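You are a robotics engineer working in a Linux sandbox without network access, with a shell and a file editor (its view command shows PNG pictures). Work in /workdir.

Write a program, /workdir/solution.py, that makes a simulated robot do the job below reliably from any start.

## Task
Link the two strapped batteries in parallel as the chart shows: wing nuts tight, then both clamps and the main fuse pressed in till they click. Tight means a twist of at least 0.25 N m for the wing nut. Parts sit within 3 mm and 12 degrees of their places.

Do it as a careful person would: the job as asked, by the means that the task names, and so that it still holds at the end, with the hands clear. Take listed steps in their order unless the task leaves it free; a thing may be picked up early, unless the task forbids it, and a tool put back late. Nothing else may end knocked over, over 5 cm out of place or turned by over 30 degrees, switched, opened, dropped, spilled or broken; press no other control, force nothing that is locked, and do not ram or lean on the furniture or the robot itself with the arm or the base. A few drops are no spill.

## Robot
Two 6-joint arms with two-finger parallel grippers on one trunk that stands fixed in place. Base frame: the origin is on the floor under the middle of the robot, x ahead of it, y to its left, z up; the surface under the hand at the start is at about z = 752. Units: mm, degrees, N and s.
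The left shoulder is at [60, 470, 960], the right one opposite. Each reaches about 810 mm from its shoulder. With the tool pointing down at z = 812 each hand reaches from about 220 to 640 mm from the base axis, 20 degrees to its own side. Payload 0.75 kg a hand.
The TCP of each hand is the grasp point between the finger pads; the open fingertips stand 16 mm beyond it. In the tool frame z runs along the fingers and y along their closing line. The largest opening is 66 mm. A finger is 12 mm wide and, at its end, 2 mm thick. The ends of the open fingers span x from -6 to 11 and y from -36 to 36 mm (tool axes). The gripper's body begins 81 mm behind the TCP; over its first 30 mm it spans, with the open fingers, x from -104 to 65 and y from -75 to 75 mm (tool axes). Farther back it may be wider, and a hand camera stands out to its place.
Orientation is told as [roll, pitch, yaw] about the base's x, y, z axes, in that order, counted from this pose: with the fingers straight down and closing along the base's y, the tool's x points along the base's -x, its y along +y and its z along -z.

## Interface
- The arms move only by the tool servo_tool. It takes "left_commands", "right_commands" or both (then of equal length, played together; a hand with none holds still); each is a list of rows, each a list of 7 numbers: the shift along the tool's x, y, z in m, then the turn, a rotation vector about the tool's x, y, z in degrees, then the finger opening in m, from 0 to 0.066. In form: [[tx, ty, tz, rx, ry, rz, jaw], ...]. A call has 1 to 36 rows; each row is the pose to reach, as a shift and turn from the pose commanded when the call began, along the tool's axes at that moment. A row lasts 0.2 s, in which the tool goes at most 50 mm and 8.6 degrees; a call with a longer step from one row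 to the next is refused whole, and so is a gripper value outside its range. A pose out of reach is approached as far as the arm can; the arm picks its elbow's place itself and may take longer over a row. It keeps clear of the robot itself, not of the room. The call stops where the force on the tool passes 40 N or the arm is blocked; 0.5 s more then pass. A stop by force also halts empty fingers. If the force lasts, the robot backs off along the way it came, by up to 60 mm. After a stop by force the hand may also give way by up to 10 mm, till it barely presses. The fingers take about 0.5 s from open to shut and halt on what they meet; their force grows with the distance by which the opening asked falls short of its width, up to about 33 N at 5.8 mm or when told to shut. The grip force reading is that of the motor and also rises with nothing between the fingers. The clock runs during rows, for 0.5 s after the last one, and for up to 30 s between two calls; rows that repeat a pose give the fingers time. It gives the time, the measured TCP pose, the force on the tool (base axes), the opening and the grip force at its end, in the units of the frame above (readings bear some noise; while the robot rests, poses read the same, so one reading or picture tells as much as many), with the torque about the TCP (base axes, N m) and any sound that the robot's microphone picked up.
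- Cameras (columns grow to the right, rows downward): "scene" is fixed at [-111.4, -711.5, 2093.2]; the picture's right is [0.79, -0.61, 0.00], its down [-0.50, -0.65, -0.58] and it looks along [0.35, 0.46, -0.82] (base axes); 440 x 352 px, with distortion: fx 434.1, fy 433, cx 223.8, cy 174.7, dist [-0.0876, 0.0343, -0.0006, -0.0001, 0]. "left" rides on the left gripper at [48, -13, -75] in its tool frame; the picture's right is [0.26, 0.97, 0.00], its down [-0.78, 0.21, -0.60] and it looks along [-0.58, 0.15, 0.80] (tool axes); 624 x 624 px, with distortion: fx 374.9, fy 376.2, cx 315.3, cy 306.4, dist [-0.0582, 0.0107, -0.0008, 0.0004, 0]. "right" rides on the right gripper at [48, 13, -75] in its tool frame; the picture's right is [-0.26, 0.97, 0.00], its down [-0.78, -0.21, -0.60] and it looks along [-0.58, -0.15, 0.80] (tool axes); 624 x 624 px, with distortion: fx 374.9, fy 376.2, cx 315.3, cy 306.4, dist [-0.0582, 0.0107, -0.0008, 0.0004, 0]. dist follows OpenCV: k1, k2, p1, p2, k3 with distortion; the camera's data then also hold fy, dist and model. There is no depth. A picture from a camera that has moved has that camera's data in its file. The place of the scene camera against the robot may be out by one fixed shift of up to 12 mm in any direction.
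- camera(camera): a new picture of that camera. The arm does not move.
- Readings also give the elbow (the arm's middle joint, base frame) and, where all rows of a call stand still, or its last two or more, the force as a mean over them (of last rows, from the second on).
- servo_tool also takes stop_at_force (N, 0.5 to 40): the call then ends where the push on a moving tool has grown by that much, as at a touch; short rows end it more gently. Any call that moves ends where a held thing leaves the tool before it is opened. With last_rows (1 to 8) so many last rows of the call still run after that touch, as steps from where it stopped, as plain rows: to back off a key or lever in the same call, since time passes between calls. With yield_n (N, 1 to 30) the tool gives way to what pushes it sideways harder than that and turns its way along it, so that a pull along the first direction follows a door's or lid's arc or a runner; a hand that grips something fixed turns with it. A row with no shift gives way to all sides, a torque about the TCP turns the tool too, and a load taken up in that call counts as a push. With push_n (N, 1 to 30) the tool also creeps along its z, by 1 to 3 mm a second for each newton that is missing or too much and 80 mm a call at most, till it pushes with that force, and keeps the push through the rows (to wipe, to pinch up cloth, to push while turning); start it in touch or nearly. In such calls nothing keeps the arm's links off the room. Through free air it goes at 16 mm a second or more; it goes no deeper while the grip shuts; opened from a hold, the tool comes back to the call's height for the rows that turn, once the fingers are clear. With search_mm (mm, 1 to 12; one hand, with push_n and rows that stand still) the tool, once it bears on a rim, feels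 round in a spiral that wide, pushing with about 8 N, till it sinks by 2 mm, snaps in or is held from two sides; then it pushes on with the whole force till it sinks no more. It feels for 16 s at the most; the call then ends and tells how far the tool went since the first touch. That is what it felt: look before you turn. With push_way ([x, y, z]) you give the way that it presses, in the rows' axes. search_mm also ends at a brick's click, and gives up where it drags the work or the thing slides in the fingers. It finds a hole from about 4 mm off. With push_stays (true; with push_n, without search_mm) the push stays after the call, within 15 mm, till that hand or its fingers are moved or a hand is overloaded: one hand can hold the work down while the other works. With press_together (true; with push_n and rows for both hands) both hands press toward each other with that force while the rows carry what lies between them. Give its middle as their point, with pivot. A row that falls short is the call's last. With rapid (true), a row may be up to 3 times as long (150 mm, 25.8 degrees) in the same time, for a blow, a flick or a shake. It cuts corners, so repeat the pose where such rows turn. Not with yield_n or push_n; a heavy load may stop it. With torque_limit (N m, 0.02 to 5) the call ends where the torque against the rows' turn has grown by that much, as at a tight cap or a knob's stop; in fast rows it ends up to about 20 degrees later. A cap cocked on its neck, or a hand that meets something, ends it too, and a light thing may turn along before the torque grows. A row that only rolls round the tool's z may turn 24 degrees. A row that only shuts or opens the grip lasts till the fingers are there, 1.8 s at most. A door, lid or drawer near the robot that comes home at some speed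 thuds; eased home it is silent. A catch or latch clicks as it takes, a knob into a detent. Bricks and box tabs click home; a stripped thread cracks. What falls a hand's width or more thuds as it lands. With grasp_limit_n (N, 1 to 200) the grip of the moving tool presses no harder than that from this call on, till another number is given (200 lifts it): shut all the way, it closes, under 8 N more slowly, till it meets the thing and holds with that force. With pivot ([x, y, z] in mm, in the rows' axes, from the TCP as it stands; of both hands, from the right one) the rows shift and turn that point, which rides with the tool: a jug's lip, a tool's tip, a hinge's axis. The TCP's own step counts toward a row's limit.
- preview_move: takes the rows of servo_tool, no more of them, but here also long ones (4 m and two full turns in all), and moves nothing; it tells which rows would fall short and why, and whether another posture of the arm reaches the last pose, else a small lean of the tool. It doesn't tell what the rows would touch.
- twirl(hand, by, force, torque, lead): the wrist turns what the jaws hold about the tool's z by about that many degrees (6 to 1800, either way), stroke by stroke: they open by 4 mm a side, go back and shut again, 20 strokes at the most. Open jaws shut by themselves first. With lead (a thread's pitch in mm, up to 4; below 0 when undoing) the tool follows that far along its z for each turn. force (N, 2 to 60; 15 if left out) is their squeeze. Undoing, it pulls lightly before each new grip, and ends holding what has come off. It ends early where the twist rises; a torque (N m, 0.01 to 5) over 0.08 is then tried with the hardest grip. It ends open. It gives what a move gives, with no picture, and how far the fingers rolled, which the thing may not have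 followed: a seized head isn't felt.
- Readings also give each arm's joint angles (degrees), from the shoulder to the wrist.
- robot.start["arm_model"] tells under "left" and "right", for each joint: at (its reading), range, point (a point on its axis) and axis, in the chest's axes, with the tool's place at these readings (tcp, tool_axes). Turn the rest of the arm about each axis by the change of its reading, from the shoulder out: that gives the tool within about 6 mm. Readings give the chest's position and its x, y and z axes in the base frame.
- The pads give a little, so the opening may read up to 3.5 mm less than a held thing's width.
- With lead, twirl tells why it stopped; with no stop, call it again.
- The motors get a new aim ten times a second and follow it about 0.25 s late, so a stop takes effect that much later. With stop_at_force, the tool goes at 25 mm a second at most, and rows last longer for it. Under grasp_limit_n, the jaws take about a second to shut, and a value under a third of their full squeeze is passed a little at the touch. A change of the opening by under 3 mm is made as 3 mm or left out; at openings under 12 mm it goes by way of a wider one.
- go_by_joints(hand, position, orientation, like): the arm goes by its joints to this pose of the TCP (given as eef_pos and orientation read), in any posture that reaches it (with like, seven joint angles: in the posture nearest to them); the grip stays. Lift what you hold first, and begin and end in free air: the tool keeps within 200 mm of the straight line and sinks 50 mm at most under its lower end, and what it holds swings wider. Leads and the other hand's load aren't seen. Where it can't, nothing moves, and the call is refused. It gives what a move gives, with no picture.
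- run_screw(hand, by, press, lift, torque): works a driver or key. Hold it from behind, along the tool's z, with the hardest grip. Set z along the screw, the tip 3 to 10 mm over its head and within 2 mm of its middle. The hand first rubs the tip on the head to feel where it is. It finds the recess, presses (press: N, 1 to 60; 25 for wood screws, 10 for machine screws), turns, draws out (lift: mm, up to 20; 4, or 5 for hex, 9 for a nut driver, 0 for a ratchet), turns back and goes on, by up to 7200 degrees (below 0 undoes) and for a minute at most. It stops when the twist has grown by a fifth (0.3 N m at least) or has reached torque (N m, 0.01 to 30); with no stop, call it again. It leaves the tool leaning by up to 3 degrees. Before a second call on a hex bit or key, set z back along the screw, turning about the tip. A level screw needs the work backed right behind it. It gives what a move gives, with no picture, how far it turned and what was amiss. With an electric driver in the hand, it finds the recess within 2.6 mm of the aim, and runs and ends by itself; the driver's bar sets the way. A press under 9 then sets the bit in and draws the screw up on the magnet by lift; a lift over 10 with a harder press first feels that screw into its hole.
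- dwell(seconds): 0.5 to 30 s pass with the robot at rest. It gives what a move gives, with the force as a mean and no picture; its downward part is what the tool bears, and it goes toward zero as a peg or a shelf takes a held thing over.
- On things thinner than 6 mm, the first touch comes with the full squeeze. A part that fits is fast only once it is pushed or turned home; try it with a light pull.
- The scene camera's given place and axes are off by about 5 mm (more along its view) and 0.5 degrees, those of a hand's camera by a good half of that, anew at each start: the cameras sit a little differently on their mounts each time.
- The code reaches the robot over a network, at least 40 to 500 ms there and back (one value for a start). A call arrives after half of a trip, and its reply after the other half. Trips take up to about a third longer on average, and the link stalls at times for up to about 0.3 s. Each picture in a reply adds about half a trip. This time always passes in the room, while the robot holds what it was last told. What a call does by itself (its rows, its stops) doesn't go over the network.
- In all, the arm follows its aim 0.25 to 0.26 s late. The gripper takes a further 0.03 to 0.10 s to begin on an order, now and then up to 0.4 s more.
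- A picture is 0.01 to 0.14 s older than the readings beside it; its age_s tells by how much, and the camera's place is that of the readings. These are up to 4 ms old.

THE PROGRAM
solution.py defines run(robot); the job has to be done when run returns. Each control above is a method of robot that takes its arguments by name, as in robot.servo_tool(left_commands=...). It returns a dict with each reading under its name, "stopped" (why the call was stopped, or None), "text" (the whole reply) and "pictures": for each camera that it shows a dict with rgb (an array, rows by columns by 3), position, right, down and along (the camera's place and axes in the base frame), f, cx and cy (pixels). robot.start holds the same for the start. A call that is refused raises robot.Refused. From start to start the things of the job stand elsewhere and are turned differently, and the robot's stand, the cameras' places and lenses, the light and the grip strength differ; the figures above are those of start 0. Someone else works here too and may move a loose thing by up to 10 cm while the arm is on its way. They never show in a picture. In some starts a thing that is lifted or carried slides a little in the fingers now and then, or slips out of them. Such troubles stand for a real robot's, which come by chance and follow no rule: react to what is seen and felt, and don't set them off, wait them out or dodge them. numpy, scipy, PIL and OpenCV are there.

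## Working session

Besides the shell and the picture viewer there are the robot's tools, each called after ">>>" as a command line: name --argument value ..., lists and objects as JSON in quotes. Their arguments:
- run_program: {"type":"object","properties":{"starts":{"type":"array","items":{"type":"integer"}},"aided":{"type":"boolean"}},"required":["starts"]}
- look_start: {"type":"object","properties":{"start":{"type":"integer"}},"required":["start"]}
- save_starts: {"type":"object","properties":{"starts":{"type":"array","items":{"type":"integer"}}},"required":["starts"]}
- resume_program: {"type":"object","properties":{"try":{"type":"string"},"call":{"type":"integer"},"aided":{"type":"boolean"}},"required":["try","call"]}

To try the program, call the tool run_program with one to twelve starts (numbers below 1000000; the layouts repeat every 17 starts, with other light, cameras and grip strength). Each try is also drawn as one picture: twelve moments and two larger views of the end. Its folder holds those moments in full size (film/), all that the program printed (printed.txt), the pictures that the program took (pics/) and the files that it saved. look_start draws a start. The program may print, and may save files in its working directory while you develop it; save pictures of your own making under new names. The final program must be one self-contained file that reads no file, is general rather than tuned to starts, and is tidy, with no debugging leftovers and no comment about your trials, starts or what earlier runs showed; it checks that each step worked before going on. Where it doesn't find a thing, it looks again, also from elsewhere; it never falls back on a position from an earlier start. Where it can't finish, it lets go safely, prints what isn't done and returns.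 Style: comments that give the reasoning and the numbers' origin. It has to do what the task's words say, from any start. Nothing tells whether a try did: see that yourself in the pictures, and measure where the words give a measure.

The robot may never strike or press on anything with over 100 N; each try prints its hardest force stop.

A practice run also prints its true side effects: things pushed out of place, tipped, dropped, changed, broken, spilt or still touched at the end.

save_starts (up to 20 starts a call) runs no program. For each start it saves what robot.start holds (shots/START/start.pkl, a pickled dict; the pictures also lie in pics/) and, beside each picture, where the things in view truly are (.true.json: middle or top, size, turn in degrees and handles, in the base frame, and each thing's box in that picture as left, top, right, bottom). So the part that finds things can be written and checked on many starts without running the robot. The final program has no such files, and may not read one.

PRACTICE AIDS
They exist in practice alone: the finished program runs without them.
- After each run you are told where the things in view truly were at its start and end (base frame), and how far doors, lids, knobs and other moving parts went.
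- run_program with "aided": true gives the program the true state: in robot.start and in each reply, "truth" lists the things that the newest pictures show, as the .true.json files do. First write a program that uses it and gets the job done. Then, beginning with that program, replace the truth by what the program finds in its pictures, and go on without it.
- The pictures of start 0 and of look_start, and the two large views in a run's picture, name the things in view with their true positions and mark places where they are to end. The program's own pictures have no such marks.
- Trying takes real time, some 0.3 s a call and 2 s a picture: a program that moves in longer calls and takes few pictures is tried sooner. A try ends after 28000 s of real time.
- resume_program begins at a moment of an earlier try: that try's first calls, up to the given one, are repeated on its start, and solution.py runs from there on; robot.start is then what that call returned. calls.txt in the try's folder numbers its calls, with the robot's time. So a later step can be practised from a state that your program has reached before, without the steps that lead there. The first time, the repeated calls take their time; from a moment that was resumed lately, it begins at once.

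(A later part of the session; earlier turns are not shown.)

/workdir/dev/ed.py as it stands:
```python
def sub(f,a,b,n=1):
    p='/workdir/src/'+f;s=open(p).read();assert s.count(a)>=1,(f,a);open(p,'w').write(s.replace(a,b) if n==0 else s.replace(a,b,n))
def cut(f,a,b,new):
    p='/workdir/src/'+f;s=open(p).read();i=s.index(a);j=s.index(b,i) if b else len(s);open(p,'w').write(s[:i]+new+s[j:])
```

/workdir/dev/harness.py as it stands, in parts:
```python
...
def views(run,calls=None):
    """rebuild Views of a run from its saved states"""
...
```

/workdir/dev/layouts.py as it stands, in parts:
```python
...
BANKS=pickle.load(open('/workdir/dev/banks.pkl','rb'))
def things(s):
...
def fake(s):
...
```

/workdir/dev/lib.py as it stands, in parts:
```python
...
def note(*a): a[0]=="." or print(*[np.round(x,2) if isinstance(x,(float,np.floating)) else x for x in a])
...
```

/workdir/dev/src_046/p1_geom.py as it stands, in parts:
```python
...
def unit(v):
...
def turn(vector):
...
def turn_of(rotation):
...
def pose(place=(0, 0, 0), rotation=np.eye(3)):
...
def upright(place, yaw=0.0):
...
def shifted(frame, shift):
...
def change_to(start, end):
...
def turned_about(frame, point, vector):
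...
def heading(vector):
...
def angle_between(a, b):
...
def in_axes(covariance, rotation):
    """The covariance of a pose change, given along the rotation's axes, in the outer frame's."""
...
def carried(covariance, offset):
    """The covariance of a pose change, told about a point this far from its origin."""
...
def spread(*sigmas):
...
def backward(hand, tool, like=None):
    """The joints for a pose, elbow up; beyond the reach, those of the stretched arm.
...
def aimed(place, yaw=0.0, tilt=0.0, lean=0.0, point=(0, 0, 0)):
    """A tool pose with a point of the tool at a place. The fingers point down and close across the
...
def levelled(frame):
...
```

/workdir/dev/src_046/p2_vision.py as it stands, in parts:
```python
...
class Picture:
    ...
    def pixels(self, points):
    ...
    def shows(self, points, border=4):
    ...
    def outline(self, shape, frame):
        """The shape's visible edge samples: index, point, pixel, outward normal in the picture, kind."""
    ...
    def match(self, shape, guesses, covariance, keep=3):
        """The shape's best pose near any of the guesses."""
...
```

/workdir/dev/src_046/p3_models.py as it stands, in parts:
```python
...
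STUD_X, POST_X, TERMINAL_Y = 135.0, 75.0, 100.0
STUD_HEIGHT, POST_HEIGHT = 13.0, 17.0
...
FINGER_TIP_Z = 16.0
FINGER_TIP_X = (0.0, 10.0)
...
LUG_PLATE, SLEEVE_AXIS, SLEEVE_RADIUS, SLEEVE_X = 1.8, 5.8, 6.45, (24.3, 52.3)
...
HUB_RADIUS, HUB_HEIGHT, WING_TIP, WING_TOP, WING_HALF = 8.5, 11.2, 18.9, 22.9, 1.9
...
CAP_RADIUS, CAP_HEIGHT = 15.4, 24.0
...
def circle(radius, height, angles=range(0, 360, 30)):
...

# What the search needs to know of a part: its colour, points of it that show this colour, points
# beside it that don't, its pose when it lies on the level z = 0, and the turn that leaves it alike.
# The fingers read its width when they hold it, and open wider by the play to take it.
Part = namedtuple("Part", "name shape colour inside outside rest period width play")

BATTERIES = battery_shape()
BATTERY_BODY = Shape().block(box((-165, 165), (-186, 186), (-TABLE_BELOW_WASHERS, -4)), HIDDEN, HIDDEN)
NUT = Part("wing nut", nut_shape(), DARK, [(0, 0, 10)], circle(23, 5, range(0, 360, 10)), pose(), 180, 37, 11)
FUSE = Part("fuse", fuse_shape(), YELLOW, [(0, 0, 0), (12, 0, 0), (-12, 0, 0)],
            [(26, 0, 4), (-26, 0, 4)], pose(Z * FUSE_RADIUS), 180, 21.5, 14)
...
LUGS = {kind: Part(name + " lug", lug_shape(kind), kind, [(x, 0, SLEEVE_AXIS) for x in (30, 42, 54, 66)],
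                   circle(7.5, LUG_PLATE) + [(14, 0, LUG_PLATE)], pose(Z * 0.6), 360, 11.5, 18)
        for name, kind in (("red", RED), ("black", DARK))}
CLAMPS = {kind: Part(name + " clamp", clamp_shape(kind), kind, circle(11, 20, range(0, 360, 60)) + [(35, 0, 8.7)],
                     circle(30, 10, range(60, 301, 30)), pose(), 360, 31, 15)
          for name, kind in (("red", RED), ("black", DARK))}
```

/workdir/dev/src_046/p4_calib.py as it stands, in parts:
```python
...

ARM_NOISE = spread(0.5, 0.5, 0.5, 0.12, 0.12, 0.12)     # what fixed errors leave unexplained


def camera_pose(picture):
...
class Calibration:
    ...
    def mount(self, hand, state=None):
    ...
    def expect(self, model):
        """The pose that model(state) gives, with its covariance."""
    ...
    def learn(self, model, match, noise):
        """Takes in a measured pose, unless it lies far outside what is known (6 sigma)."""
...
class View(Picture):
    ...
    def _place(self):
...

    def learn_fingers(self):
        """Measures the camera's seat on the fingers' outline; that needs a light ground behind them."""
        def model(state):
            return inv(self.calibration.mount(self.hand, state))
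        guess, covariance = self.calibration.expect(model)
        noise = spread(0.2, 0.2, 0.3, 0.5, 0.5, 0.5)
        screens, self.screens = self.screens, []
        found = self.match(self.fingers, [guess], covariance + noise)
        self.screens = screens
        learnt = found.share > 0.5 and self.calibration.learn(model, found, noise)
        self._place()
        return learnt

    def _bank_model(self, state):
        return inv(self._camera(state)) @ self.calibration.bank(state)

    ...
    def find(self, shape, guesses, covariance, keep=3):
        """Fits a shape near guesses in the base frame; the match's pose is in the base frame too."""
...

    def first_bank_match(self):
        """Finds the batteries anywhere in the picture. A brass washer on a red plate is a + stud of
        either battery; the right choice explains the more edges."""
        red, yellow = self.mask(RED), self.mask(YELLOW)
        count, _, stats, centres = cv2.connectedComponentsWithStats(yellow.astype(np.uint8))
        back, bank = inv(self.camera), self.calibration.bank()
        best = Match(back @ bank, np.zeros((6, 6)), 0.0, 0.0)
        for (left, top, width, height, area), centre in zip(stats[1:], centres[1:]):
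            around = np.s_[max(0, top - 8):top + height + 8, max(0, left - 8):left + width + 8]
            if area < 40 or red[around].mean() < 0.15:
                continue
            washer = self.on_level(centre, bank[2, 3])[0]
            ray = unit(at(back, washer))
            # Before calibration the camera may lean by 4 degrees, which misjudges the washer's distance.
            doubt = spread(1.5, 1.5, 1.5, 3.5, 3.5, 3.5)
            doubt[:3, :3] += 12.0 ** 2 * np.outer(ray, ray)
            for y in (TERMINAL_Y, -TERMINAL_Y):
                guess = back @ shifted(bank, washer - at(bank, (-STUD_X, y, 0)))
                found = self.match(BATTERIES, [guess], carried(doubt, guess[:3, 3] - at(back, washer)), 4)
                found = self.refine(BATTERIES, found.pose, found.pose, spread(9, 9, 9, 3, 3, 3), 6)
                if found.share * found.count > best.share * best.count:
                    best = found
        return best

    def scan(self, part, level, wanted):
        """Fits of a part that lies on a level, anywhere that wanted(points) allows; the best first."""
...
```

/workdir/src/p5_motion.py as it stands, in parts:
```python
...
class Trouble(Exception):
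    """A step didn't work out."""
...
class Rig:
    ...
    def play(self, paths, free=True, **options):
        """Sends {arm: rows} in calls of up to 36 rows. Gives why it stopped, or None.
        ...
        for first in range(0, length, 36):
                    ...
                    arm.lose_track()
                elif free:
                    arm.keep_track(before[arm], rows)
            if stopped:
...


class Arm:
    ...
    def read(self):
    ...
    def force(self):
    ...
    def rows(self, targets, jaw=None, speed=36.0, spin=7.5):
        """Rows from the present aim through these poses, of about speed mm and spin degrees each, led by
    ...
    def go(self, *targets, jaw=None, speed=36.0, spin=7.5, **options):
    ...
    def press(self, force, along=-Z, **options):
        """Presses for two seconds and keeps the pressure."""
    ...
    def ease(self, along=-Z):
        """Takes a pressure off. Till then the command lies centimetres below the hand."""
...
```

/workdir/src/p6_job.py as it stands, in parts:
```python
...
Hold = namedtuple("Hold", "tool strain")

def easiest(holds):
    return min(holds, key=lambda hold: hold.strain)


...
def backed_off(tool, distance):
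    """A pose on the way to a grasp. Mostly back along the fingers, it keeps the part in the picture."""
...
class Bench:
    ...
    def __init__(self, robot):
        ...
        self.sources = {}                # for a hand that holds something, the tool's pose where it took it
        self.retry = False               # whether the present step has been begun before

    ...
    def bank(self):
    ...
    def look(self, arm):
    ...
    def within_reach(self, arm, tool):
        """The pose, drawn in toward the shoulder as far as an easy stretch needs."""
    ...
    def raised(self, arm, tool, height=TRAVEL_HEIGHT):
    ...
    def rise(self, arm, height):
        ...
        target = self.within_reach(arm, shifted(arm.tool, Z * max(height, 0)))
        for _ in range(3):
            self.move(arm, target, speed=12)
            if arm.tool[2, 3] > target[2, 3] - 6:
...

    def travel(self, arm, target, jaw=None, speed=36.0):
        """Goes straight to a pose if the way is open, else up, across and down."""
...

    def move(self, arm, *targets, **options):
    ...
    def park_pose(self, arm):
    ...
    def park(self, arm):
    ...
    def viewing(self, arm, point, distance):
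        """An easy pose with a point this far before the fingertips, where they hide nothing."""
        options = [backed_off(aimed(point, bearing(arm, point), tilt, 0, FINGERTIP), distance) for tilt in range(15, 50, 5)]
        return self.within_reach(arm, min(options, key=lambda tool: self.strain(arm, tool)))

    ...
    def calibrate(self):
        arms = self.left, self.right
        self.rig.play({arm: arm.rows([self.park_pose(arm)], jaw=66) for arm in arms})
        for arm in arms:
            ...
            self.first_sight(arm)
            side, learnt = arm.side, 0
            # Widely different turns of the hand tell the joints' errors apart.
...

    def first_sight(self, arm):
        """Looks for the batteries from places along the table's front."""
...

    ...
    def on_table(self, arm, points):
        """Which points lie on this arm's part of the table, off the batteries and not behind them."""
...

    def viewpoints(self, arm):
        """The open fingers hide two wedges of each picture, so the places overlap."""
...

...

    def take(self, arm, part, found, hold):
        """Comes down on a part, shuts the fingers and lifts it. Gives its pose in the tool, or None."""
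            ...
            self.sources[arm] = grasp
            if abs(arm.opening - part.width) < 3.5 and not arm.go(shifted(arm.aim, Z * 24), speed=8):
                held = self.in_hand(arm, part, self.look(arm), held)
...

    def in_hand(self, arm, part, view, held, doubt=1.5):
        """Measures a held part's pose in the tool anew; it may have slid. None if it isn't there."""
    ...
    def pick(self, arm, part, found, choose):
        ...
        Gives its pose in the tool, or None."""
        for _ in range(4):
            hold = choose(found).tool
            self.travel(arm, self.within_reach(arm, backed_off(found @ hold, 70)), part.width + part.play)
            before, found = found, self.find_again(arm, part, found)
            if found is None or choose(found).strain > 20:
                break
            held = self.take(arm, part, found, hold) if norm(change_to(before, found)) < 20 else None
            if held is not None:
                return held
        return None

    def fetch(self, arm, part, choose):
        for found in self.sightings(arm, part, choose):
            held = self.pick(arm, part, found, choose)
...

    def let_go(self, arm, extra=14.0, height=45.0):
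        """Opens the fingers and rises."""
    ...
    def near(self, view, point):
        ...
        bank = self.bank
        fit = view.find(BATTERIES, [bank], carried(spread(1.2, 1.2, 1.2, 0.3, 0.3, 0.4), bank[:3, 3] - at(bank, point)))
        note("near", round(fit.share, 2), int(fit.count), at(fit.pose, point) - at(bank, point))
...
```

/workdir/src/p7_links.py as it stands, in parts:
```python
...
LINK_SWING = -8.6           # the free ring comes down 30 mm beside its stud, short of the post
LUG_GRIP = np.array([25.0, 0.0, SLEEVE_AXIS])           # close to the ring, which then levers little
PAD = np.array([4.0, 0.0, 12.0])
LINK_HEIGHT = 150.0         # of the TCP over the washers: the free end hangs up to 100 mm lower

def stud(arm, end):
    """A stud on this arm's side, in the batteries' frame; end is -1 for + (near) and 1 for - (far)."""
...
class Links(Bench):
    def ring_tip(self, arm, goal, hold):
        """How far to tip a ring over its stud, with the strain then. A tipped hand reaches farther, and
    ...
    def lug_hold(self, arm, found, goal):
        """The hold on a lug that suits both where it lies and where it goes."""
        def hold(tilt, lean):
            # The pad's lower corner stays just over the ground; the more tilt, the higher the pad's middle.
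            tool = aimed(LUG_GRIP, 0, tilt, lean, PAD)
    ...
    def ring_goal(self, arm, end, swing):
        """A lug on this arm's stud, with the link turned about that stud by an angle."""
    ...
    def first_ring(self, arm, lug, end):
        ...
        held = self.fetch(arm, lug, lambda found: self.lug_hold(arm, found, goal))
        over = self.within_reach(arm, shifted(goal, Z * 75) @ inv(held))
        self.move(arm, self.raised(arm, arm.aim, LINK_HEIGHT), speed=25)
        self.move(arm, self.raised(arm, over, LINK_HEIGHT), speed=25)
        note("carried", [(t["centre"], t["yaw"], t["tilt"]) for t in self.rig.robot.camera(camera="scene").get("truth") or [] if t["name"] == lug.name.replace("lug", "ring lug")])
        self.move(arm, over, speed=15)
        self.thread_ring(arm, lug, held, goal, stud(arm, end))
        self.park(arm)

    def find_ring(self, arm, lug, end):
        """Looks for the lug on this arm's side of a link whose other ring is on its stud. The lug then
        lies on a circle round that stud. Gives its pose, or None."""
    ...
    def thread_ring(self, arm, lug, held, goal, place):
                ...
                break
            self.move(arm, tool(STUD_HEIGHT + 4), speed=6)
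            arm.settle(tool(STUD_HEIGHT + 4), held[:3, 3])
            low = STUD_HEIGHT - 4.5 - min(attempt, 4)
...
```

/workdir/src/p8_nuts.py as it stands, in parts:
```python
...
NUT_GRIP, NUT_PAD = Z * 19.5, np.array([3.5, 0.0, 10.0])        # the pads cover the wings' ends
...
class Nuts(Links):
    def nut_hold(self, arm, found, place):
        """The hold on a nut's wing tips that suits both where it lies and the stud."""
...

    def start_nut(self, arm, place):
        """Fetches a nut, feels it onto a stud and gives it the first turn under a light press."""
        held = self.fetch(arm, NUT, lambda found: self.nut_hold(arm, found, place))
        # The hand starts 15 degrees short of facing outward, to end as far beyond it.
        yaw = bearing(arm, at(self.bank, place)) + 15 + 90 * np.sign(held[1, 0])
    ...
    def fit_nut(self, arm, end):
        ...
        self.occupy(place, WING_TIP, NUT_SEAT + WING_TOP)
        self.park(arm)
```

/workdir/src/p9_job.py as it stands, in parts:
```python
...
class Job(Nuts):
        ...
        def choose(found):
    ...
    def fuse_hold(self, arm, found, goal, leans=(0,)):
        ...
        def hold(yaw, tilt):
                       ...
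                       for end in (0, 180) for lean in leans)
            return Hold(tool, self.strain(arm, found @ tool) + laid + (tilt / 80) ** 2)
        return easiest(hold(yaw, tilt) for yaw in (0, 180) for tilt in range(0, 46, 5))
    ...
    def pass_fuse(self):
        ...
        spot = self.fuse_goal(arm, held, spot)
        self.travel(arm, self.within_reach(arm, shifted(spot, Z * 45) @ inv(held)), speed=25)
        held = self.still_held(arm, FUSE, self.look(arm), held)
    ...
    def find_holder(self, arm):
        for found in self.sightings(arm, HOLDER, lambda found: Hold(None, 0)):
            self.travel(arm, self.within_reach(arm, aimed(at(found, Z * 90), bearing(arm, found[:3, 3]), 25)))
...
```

```bash
cd /workdir; python dev/show.py 047_start15 187 193 211 220 -s 0.6 -n 4; python dev/t11.py 047_start15 right 185-186 209-210 218 | cut -c1-170; python - <<'E'
import sys; sys.path.insert(0,'/workdir/dev')
from layouts import *
for s in range(17):
  j=fake(s);out=[]
  for t in things(s):
    if t['name']!='wing nut': continue
    arm=j.left if t['centre'][1]>BANKS[s][1] else j.right
    f=upright((*t['centre'][:2],740),t['yaw'])
    o=[]
    for end in(1,-1):
        h=j.nut_hold(arm,f,stud(arm,end));g=f@h.tool;q=backward(arm.hand,g)
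        o.append('%.1f/t%d/J5 %d/g%d'%(h.strain,angle_between(g[:3,2],-Z),q[4],j.gap(g)))
    out.append(arm.hand[0]+' '+' '.join(o))
  print(s,' | '.join(out))
E
```

```text
185 servo {} (18, [230.3, -102.4, 49.9], 48) [448.5, -262.5, 827.2] [-0.7, -0.2, 0.7] 48.0 
186 dwell {'seconds': 0.5}  [448.5, -262.3, 826.3] [-1.7, -1.0, 1.6] 48.0 
209 servo {} (8, [31.9, 58.2, 5.6], 48) [486.2, -269.5, 823.0] [4.8, -0.2, -2.4] 48.0 
210 dwell {'seconds': 0.5}  [486.3, -269.5, 822.6] [4.4, -0.1, -2.6] 48.0 
218 servo {} (17, [32.5, 33.2, -1.5], 48) [472.0, -263.7, 825.4] [1.4, 1.9, -3.2] 48.0 
0 r 0.7/t39/J5 22/g50 0.1/t11/J5 25/g15 | r 0.2/t39/J5 49/g50 0.0/t0/J5 34/g79 | l 0.0/t20/J5 46/g28 0.0/t0/J5 38/g30 | l 0.0/t20/J5 32/g66 0.0/t0/J5 31/g78
1 r 0.2/t42/J5 63/g46 0.1/t26/J5 58/g24 | r 0.2/t42/J5 58/g46 0.0/t0/J5 38/g79 | l 0.1/t36/J5 62/g45 0.1/t24/J5 54/g18 | l 0.1/t36/J5 48/g53 0.0/t0/J5 40/g79
2 r 0.1/t24/J5 37/g40 0.0/t0/J5 38/g39 | r 0.1/t24/J5 41/g31 0.0/t14/J5 34/g19 | l 0.2/t45/J5 48/g41 0.1/t24/J5 44/g20 | l 0.2/t45/J5 51/g41 0.1/t24/J5 41/g19
3 r 0.1/t26/J5 35/g61 0.0/t0/J5 39/g73 | r 0.1/t26/J5 57/g26 0.1/t24/J5 55/g19 | l 0.3/t53/J5 50/g24 0.1/t24/J5 33/g18 | l 3.5/t45/J5 37/g41 0.2/t0/J5 37/g39
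4 r 0.4/t56/J5 48/g18 0.0/t5/J5 59/g28 | r 0.4/t56/J5 77/g18 0.1/t24/J5 62/g18 | l 0.2/t39/J5 40/g50 0.0/t0/J5 45/g18 | l 0.2/t39/J5 56/g37 0.0/t0/J5 38/g79
5 r 0.2/t36/J5 43/g53 0.0/t0/J5 41/g74 | r 0.2/t39/J5 26/g33 0.2/t36/J5 25/g26 | l 0.1/t26/J5 28/g61 0.0/t2/J5 31/g70 | l 0.0/t20/J5 43/g66 0.0/t0/J5 33/g61
6 r 0.2/t39/J5 67/g50 0.0/t0/J5 54/g32 | r 0.2/t39/J5 69/g50 0.0/t0/J5 43/g23 | l 0.0/t20/J5 36/g33 0.0/t2/J5 31/g28 | l 0.0/t20/J5 37/g66 0.0/t0/J5 46/g79
7 r 0.3/t39/J5 29/g50 0.0/t8/J5 28/g22 | r 0.4/t39/J5 34/g50 0.0/t0/J5 34/g51 | l 0.1/t26/J5 38/g19 0.1/t26/J5 38/g19 | l 0.0/t20/J5 58/g66 0.0/t0/J5 45/g79
8 r 0.9/t56/J5 35/g18 0.0/t20/J5 31/g22 | r 0.6/t56/J5 75/g18 0.0/t11/J5 39/g73 | l 0.1/t23/J5 47/g19 0.1/t23/J5 47/g19 | l 0.0/t20/J5 34/g66 0.0/t0/J5 41/g79
9 r 0.1/t35/J5 37/g53 0.0/t0/J5 36/g71 | r 0.2/t39/J5 28/g48 0.1/t26/J5 28/g18 | l 0.1/t23/J5 27/g29 0.0/t0/J5 34/g22 | l 0.0/t21/J5 46/g35 0.0/t0/J5 37/g77
10 r 0.3/t53/J5 55/g24 0.1/t32/J5 39/g21 | r 8.6/t42/J5 101/g42 0.2/t21/J5 80/g16 | l 0.1/t29/J5 35/g19 0.1/t29/J5 35/g19 | l 0.1/t20/J5 45/g39 0.0/t0/J5 38/g79
11 r 0.1/t26/J5 26/g40 0.0/t0/J5 40/g27 | r 0.1/t24/J5 69/g64 0.0/t0/J5 51/g79 | l 0.5/t53/J5 58/g24 0.0/t2/J5 38/g28 | l 55.2/t53/J5 46/g24 2.9/t20/J5 12/g3
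12 r 0.2/t42/J5 62/g46 0.0/t0/J5 55/g31 | r 0.2/t42/J5 34/g46 0.1/t26/J5 31/g22 | l 0.1/t36/J5 30/g53 0.0/t0/J5 41/g53 | l 0.1/t36/J5 54/g53 0.0/t0/J5 52/g79
13 r 0.2/t42/J5 80/g46 0.0/t0/J5 58/g26 | r 0.2/t42/J5 64/g46 0.0/t0/J5 56/g69 | l 0.1/t36/J5 48/g53 0.0/t0/J5 35/g79 | l 0.1/t36/J5 59/g53 0.0/t0/J5 47/g22
14 r 0.3/t53/J5 60/g24 0.1/t29/J5 46/g24 | r 0.3/t53/J5 60/g24 0.0/t20/J5 46/g20 | l 0.1/t24/J5 37/g64 0.0/t0/J5 44/g71
15 r 1.9/t56/J5 54/g18 0.0/t8/J5 64/g23 | r 1.9/t57/J5 100/g18 0.0/t8/J5 55/g74 | l 0.2/t42/J5 57/g46 0.1/t26/J5 55/g18 | l 0.2/t42/J5 28/g46 0.0/t2/J5 42/g24
16 r 0.2/t36/J5 25/g53 0.0/t0/J5 36/g30 | r 0.1/t20/J5 28/g66 0.0/t8/J5 29/g74 | l 0.1/t26/J5 46/g61 0.0/t0/J5 43/g47 | l 0.1/t26/J5 40/g61 0.0/t0/J5 37/g79
```

View /workdir/view/a.png

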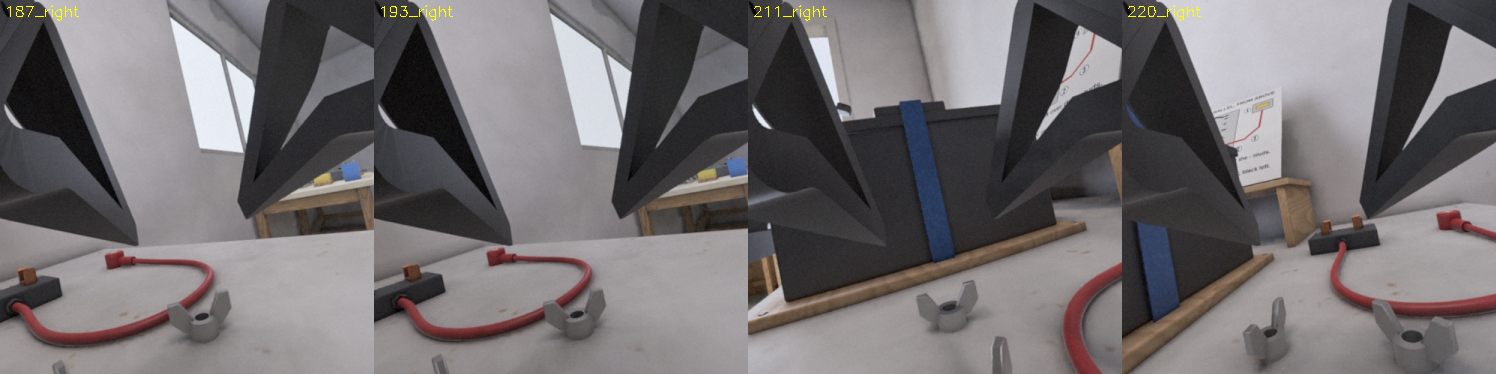

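```bash
cd /workdir; python - <<'E'
import sys; sys.path.insert(0,'dev')
from ed import *
# ---------------- models
cut('p3_models.py','# What the search needs to know','BATTERIES = ','''# What the search needs to know of a part: its colour, points of it that show this colour, points
# beside it that don't, its pose when it lies on the level z = 0, and the turn that leaves it alike.
# The fingers read its width when they hold it, and open wider by the play to take it.
Part = namedtuple("Part", "name shape colour inside outside rest period width play")

''')
s=open('src/p3_models.py').read()
s+='''# A nut that has fallen over lies on its hub's upper rim and on its wings' tips, which point to -y.
FALLEN = pose(Z * 12.8, turn(X * 119))
FALLEN_NUT = NUT._replace(name="fallen nut", inside=[(0, 0, 5)], outside=at(inv(FALLEN), circle(30, 0)),
                          rest=FALLEN, period=360)
# On the batteries' dark tops, a dark part is told by its bare metal or its white sign.
ON_DARK = {NUT.name: NUT._replace(colour=LIGHT, inside=circle(6.5, HUB_HEIGHT, (90, 270))),
           FALLEN_NUT.name: FALLEN_NUT._replace(colour=LIGHT),
           LUGS[DARK].name: LUGS[DARK]._replace(colour=LIGHT, inside=circle(7.5, LUG_PLATE, range(0, 360, 60)),
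                                                outside=circle(16, 0, range(60, 301, 60)) + [(42, 0, SLEEVE_AXIS)]),
           CLAMPS[DARK].name: CLAMPS[DARK]._replace(colour=LIGHT, inside=[(0, 0, CAP_HEIGHT)],
                                                    outside=circle(11, CAP_HEIGHT))}


def rested(part, frame):
    """The pose, turned so that the part lies as it does on a level."""
    return pose(frame[:3, 3], (levelled(frame) @ part.rest)[:3, :3])
'''
open('src/p3_models.py','w').write(s)
# ---------------- calibration
cut('p4_calib.py','    def learn_fingers','    def _bank_model','''    def _finger_model(self, state):
        return inv(self.calibration.mount(self.hand, state))

    def finger_match(self):
        guess, covariance = self.calibration.expect(self._finger_model)
        screens, self.screens = self.screens, []
        found = self.match(self.fingers, [guess], covariance + FINGER_NOISE, 5)
        self.screens = screens
        return found

    def learn_fingers(self, found):
        """Takes the camera's seat from the fingers' outline."""
        self.calibration.learn(self._finger_model, found, FINGER_NOISE)
        self._place()

''')
sub('p4_calib.py','# what fixed errors leave unexplained\n','# what fixed errors leave unexplained\nFINGER_NOISE = spread(0.2, 0.2, 0.3, 0.5, 0.5, 0.5)\n')
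sub('p4_calib.py','''    def first_bank_match(self):''','''    def plain(self, point, radius):
        """Whether the picture shows nothing but the bare ground round a point of it."""
        points = at(inv(self.camera), point + np.array([way(angle) * r for angle in range(0, 360, 10)
                                                        for r in np.arange(2, radius, 3)]))
        if not self.shows(points).all():
            return False
        u, v = np.rint(self.pixels(points)).astype(int).T
        green = self.rgb[v, u, 1]
        return np.percentile(green, 1) > 0.7 * np.median(green)

    def first_bank_match(self):''')
sub('p5_motion.py','''                elif free:
''','''                elif free and arm.force[2] < 7:         # friction alone reads up to 5 N upward
''')
f='p6_job.py'
cut(f,'        for _ in range(3):\n            self.move(arm, target, speed=12)','    def travel','''        for _ in range(4):
            self.move(arm, target, speed=12)
            if arm.tool[2, 3] > target[2, 3] - 6:
                return
            note("not risen", change_to(target, arm.tool), arm.force)
            arm.doubt = 1.0
            if norm(arm.force[:2]) > 12 and arm not in self.sources:
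                # Friction holds a finger that is pressed against something: give way to the push.
                self.move(arm, shifted(arm.tool, 6 * unit(arm.force * [1, 1, 0])), jaw=arm.opening - 4, speed=12)
        if arm.tool[2, 3] < target[2, 3] - 0.6 * height - 6:
            raise Trouble(f"the {arm.hand} hand is caught")

''')
cut(f,'        self.rig.play({arm: arm.rows([self.park_pose(arm)], jaw=66)','            side, learnt','''        self.rig.play({arm: arm.rows([self.park_pose(arm)], jaw=30) for arm in arms})
        for arm in arms:
            self.measure_mount(arm)
            self.first_sight(arm)
''')
sub(f,'''    def first_sight(self, arm):''','''    def measure_mount(self, arm):
        """Finds the camera's seat from the half-open fingers. Against a dark ground their outline is easily
        mistaken for the cut-outs in them, so it takes a clear fit over the light table."""
        seen = []
        for shift in (0 * X, 70 * Y * arm.side - 90 * Z, 90 * X, 160 * X - 80 * Z, -70 * Y * arm.side):
            self.move(arm, shifted(self.park_pose(arm), shift))
            view = arm.look()
            seen.append((view, view.finger_match()))
            note("fingers", seen[-1][1].share)
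            if seen[-1][1].share > 0.82:
                break
        view, found = max(seen, key=lambda one: one[1].share)
        if found.share < 0.5:
            raise Trouble(f"the {arm.hand} camera does not show the fingers")
        view.learn_fingers(found)
        self.move(arm, self.park_pose(arm), jaw=66)

    def first_sight(self, arm):''')
cut(f,'    def viewpoints','    def take(','''    def on_top(self, points):
        """Which points lie on the batteries, away from the studs: what is there has been fitted."""
        x, y, _ = abs(at(inv(self.bank), points)).T
        return (x < 170) & (y < 190) & (np.hypot(x - STUD_X, y - TERMINAL_Y) > 12)

    def viewpoints(self, arm):
        """Places to look from, each with whether it is for the table. The open fingers hide two wedges of
        each picture, so they overlap. A part is on the batteries only if it has fallen there."""
        middle = (self.bank[1, 3] + (186 + 660) * arm.side) / 2
        for x, aside, z, tilt in ((340, -50, 1040, -15), (400, -130, 1030, -15), (340, 40, 1040, -15),
                                  (520, -20, 1000, 0), (520, -110, 1000, 0), (270, -130, 1030, -20)):
            yield self.within_reach(arm, aimed(np.array([x, middle + aside * arm.side, z]), 0, tilt)), True
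        for x, y in ((-110, 110), (90, 110), (-110, 0), (90, 0)) if self.retry else ():
            yield self.viewing(arm, at(self.bank, (x, y * arm.side, 0)), 130), False

    def sightings(self, arm, part, choose, limits):
        """Poses at which the part seems to lie, looking from one place after another, in one round for
        each limit of strain."""
        for limit in limits:
            for viewpoint, table in self.viewpoints(arm):
                self.travel(arm, viewpoint, jaw=66)
                view = self.look(arm)
                if table:
                    # The fuse lies 8 mm higher on its rest.
                    fits = view.scan(part, self.table + 5 * (part is FUSE), lambda points: self.on_table(arm, points))
                    self.table_views[arm] = self.table_views.get(arm, [])[-5:] + [view]
                else:
                    fits = view.scan(ON_DARK.get(part.name, part), self.bank[2, 3] - 1.5, self.on_top)
                note("scan", part.name, [(round(fit.share, 2), fit.pose[:2, 3].round()) for fit in fits[:3]])
                rated = [(choose(rested(part, fit.pose)).strain, fit) for fit in fits if fit.share > 0.42]
                for strain, fit in sorted(rated, key=lambda one: one[0] - 4 * one[1].share):
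                    if strain < limit:
                        yield rested(part, fit.pose)

    def find_again(self, arm, part, found):
        """The part's pose from close by, or None: it may have been moved since it was seen."""
        fit = self.look(arm).find(part.shape, [found], spread(4, 4, 3.5, 1.5, 1.5, 5), 4)
        note("again", part.name, round(fit.share, 2), int(fit.count), change_to(found, fit.pose).round(1))
        return rested(part, fit.pose) if fit.share > 0.48 and fit.count > 30 else None

''')
sub(f,'''        self.retry = False ''','''        self.table_views = {}            # each arm's latest pictures of the table
        self.retry = False ''')
cut(f,'    def in_hand(','    def let_go(','''    def in_hand(self, arm, part, view, held):
        """Measures a held part's pose in the tool anew; it may have slid, or swung round between the pads.
        None if it isn't there."""
        swung = [turned_about(held, PAD, Y * angle) for angle in range(-75, 76, 15)]
        for guesses, doubt in (([held], 1.5), ([held], 4.5), (swung, 3)):
            covariance = in_axes(spread(*doubt * np.array([1, 1, 1, 1.5, 3, 1.5])), view.tool[:3, :3])
            fit = view.find(part.shape, [view.tool @ guess for guess in guesses], covariance)
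            note("held" if fit.share < 0.6 or norm(change_to(held, inv(view.tool) @ fit.pose)) > 4 else ".", round(fit.share, 2), int(fit.count), change_to(held, inv(view.tool) @ fit.pose), arm.opening)
            if fit.share > 0.5 and fit.count > 25 and arm.opening > 5:
                view.screens.append((part.shape, inv(view.camera) @ fit.pose, 1.0))
                return inv(view.tool) @ fit.pose
        return None

    def still_held(self, arm, part, view, held):
        held = self.in_hand(arm, part, view, held)
        if held is None:
            raise Trouble(f"the {part.name} slipped out")
        return held

    def pick(self, arm, part, found, choose):
        """Picks up a part from about where it was seen, with the hold that choose(pose) gives.
        Gives its pose in the tool, or None."""
        for _ in range(3):
            hold = choose(found).tool
            self.travel(arm, self.within_reach(arm, backed_off(found @ hold, 70)), part.width + part.play)
            found = self.find_again(arm, part, found)
            if found is None:
                return None
            held = self.take(arm, part, found, hold)
            if held is not None:
                return held
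        return None

    def try_fetch(self, arm, part, choose, limits):
        for found in self.sightings(arm, part, choose, limits):
            held = self.pick(arm, part, found, choose)
            if held is not None:
                return held
        return None

    def fetch(self, arm, part, choose):
        """Finds a part and picks it up. Gives its pose in the tool."""
        held = self.try_fetch(arm, part, choose, (EASY, AWKWARD))
        if held is None:
            raise Trouble(f"the {part.name} was not picked up")
        return held

    def set_down(self, arm, part, held, spot):
        """Lays a held part on a level, with a light touch, and lets go."""
        self.travel(arm, self.within_reach(arm, shifted(spot, Z * 45) @ inv(held)), speed=25)
        held = self.still_held(arm, part, self.look(arm), held)
        self.move(arm, shifted(spot, Z * 4) @ inv(held), speed=8)
        arm.press(3)
        arm.ease()
        note("laid", change_to(spot, arm.tool @ held), arm.force)
        self.let_go(arm)

''')
sub(f,'''def easiest(holds):''','''EASY, AWKWARD = 2.5, 20.0                               # limits of the strain
PAD = np.array([4.0, 0.0, 12.0])                        # the middle of the pads' lower end


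def low_hold(point, yaw, tilt, lean=0.0):
    """The tool with its pads over a point and their lowest corner just above the level z = 0."""
    tool = aimed(point, yaw, tilt, lean, PAD)
    return shifted(tool, Z * (0.5 - at(tool, box(FINGER_TIP_X, (-9, 9), (FINGER_TIP_Z,)))[:, 2].min()))


def easiest(holds):''')
sub(f,'for tilt in range(15, 50, 5)]','for tilt in range(10, 50, 5)]')
cut(f,'        fit = view.find(BATTERIES, [bank], carried(spread(1.2',None,'''        for doubt in (1.2, 3.5):
            covariance = carried(spread(doubt, doubt, doubt, 0.3, 0.3, 0.4), bank[:3, 3] - at(bank, point))
            fit = view.find(BATTERIES, [bank], covariance)
            note("near" if fit.share < 0.5 or norm(at(fit.pose, point) - at(bank, point)) > 2.5 else ".", round(fit.share, 2), int(fit.count), at(fit.pose, point) - at(bank, point))
            if fit.share > 0.45 and fit.count > 12:
                return fit.pose
        return bank
''')
# ---------------- links
f='p7_links.py'
cut(f,'LUG_GRIP =','LINK_HEIGHT','')
cut(f,"            # The pad's lower corner stays",'            return Hold(tool, self.strain','''            # Close to the ring, which then levers little, but 4 mm clear of the neck: that is wider than
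            # the barrel and would be pinched at a corner.
            tool = low_hold(0 * X, 0, tilt, lean)
            tool = shifted(tool, X * (23 - at(tool, (FINGER_TIP_X[1], 0, FINGER_TIP_Z))[0]))
''')
cut(f,'        over = self.within_reach(arm, shifted(goal, Z * 75)','        note("carried"','''        self.move(arm, self.raised(arm, arm.aim, LINK_HEIGHT), speed=25)
        held = self.still_held(arm, lug, self.look(arm), held)
        if self.ring_tip(arm, goal, inv(held))[0] > AWKWARD:
            raise Trouble(f"the {lug.name} swung round in the fingers")
        over = self.within_reach(arm, shifted(goal, Z * 75) @ inv(held))
        self.move(arm, self.raised(arm, over, LINK_HEIGHT), speed=25)
        held = self.still_held(arm, lug, self.look(arm), held)
        over = self.within_reach(arm, shifted(goal, Z * 75) @ inv(held))
''')
sub(f,'''        note("carried", [(t["centre"], t["yaw"], t["tilt"]) for t in self.rig.robot.camera(camera="scene").get("truth") or [] if t["name"] == lug.name.replace("lug", "ring lug")])
''','')
sub(f,'''            self.move(arm, tool(STUD_HEIGHT + 4), speed=6)
''','''            if self.ring_tip(arm, goal, inv(held))[0] > AWKWARD:
                raise Trouble(f"the {lug.name} swung round in the fingers")
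            self.move(arm, tool(STUD_HEIGHT + 4), speed=6)
''')
# ---------------- nuts
f='p8_nuts.py'
sub(f,'''    def start_nut(self, arm, place):
        """Fetches a nut, feels it onto a stud and gives it the first turn under a light press."""
        held = self.fetch(arm, NUT, lambda found: self.nut_hold(arm, found, place))
''','''    def any_hold(self, arm, found):
        """The easiest hold on an upright nut, by its wing tips or across its hub."""
        tools = [aimed(NUT_GRIP, yaw, tilt, 0, NUT_PAD) for yaw in (90, -90) for tilt in range(-30, 51, 10)]
        tools += [aimed(Z * 7, yaw, tilt, 0, PAD) for yaw in (0, 180) for tilt in range(-10, 31, 10)]
        return easiest(Hold(tool, self.strain(arm, found @ tool) + (1 + tool[2, 2]) / 3) for tool in tools)

    def fallen_hold(self, arm, found):
        """The hold on a fallen nut's wing tips. One that leans far over from the wings' side is best: the
        hand can then swing to the other side and so stand the nut up."""
        def hold(yaw, tilt):
            tool = inv(FALLEN) @ low_hold(-15 * Y, yaw, tilt)
            return Hold(tool, self.strain(arm, found @ tool) + (tool[2, 2] > -0.3) * EASY + (tilt / 150) ** 2)
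        return easiest(hold(yaw, tilt) for yaw in (90, -90) for tilt in range(-42, 55, 6))

    def free_spots(self, arm):
        """Places on the table that the latest pictures show bare, with room for the open fingers."""
        spots = np.array([(x, y * arm.side, self.table) for x in range(300, 521, 44) for y in range(200, 561, 40)])
        return [spot for spot in spots[self.on_table(arm, spots)]
                if any(view.plain(spot, 50) for view in self.table_views[arm])]

    def lay_out_nut(self, arm, place):
        """Takes a nut that can't go to the stud as it lies, and sets it down better."""
        held = self.try_fetch(arm, NUT, lambda found: self.any_hold(arm, found), (AWKWARD,))
        if held is None:
            held = self.fetch(arm, FALLEN_NUT, lambda found: self.fallen_hold(arm, found))
        # Let go at a slant of up to 24 degrees, a nut falls onto its base; it would topple from 44 on.
        rests = [(pose(Z * HUB_RADIUS * np.sin(np.radians(slant)), turn(X * slant)), slant / 40) for slant in (0, 12, 24)]
        options = [(self.strain(arm, upright(spot, yaw) @ rest @ inv(held)) + cost, upright(spot, yaw), rest)
                   for spot in self.free_spots(arm) for yaw in range(0, 360, 30) for rest, cost in rests + [(FALLEN, 4)]]
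        options = sorted(options, key=lambda one: one[0])[:40]
        if not options or options[0][0] > AWKWARD:
            raise Trouble("there is no room to set a wing nut down")
        _, spot, rest = min(options, key=lambda one: one[0] + (
            self.fallen_hold(arm, one[1] @ FALLEN) if one[2] is FALLEN else self.nut_hold(arm, one[1], place)).strain)
        note("lay out", spot[:3, 3], heading(spot[:3, 0]), turn_of(rest[:3, :3]), len(options))
        self.set_down(arm, NUT, held, spot @ rest)

    def fetch_nut(self, arm, place):
        for _ in range(4):
            held = self.try_fetch(arm, NUT, lambda found: self.nut_hold(arm, found, place), (EASY,))
            if held is not None:
                return held
            self.lay_out_nut(arm, place)
        raise Trouble("no wing nut was picked up")

    def start_nut(self, arm, place):
        """Fetches a nut, feels it onto a stud and gives it the first turn under a light press."""
        held = self.fetch_nut(arm, place)
''')
sub('p6_job.py','''            if abs(arm.opening - part.width) < 3.5 and not arm.go''','''            if 5 < arm.opening < part.width + 2 and not arm.go''')
f='p9_job.py'
cut(f,'        self.travel(arm, self.within_reach(arm, shifted(spot, Z * 45)','        self.park(arm)\n        return spot','''        self.set_down(arm, FUSE, held, spot)
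''')
sub(f,'lambda found: Hold(None, 0)):','lambda found: Hold(None, 0), (EASY, EASY)):')
E
python - <<'E'
import sys; sys.path.insert(0,'/workdir/dev')
from layouts import *
import time
for v in views('047_start15',{187,193,211,220}):
    j=v.job;j.__class__=Job
    for t in v.truth:
        if t['name']=='wing nut':
            g=upright(np.r_[t['centre'][:2],j.table]+[3,3,0],t['yaw']+4);f=v.find(NUT.shape,[g],spread(4,4,3.5,1.5,1.5,5),4);print(v.n,round(f.share,2),int(f.count),change_to(g,f.pose))
for s in range(17):
  j=fake(s);out=[]
  for t in things(s):
    if 'lug' in t['name']:
        arm,end=(j.right,-1) if 'red' in t['name'] else (j.left,1)
        f=upright(np.r_[t['centre'][:2],740.6]-way(t['yaw'])*20.5,t['yaw']);h=j.lug_hold(arm,f,j.ring_goal(arm,end,LINK_SWING))
        if h.strain<1e3: out.append('%.1f/t%d'%(h.strain,angle_between(h.tool[:3,2],-Z)))
  print(s,*out,end='; ')
j=fake(11);f=upright((348,169,740),45);h=j.any_hold(j.left,f);print(h.strain,h.tool)
E
```

```text
Traceback (most recent call last):
  File "<stdin>", line 4, in <module>
NameError: name 'views' is not defined. Did you mean: 'View'?
```

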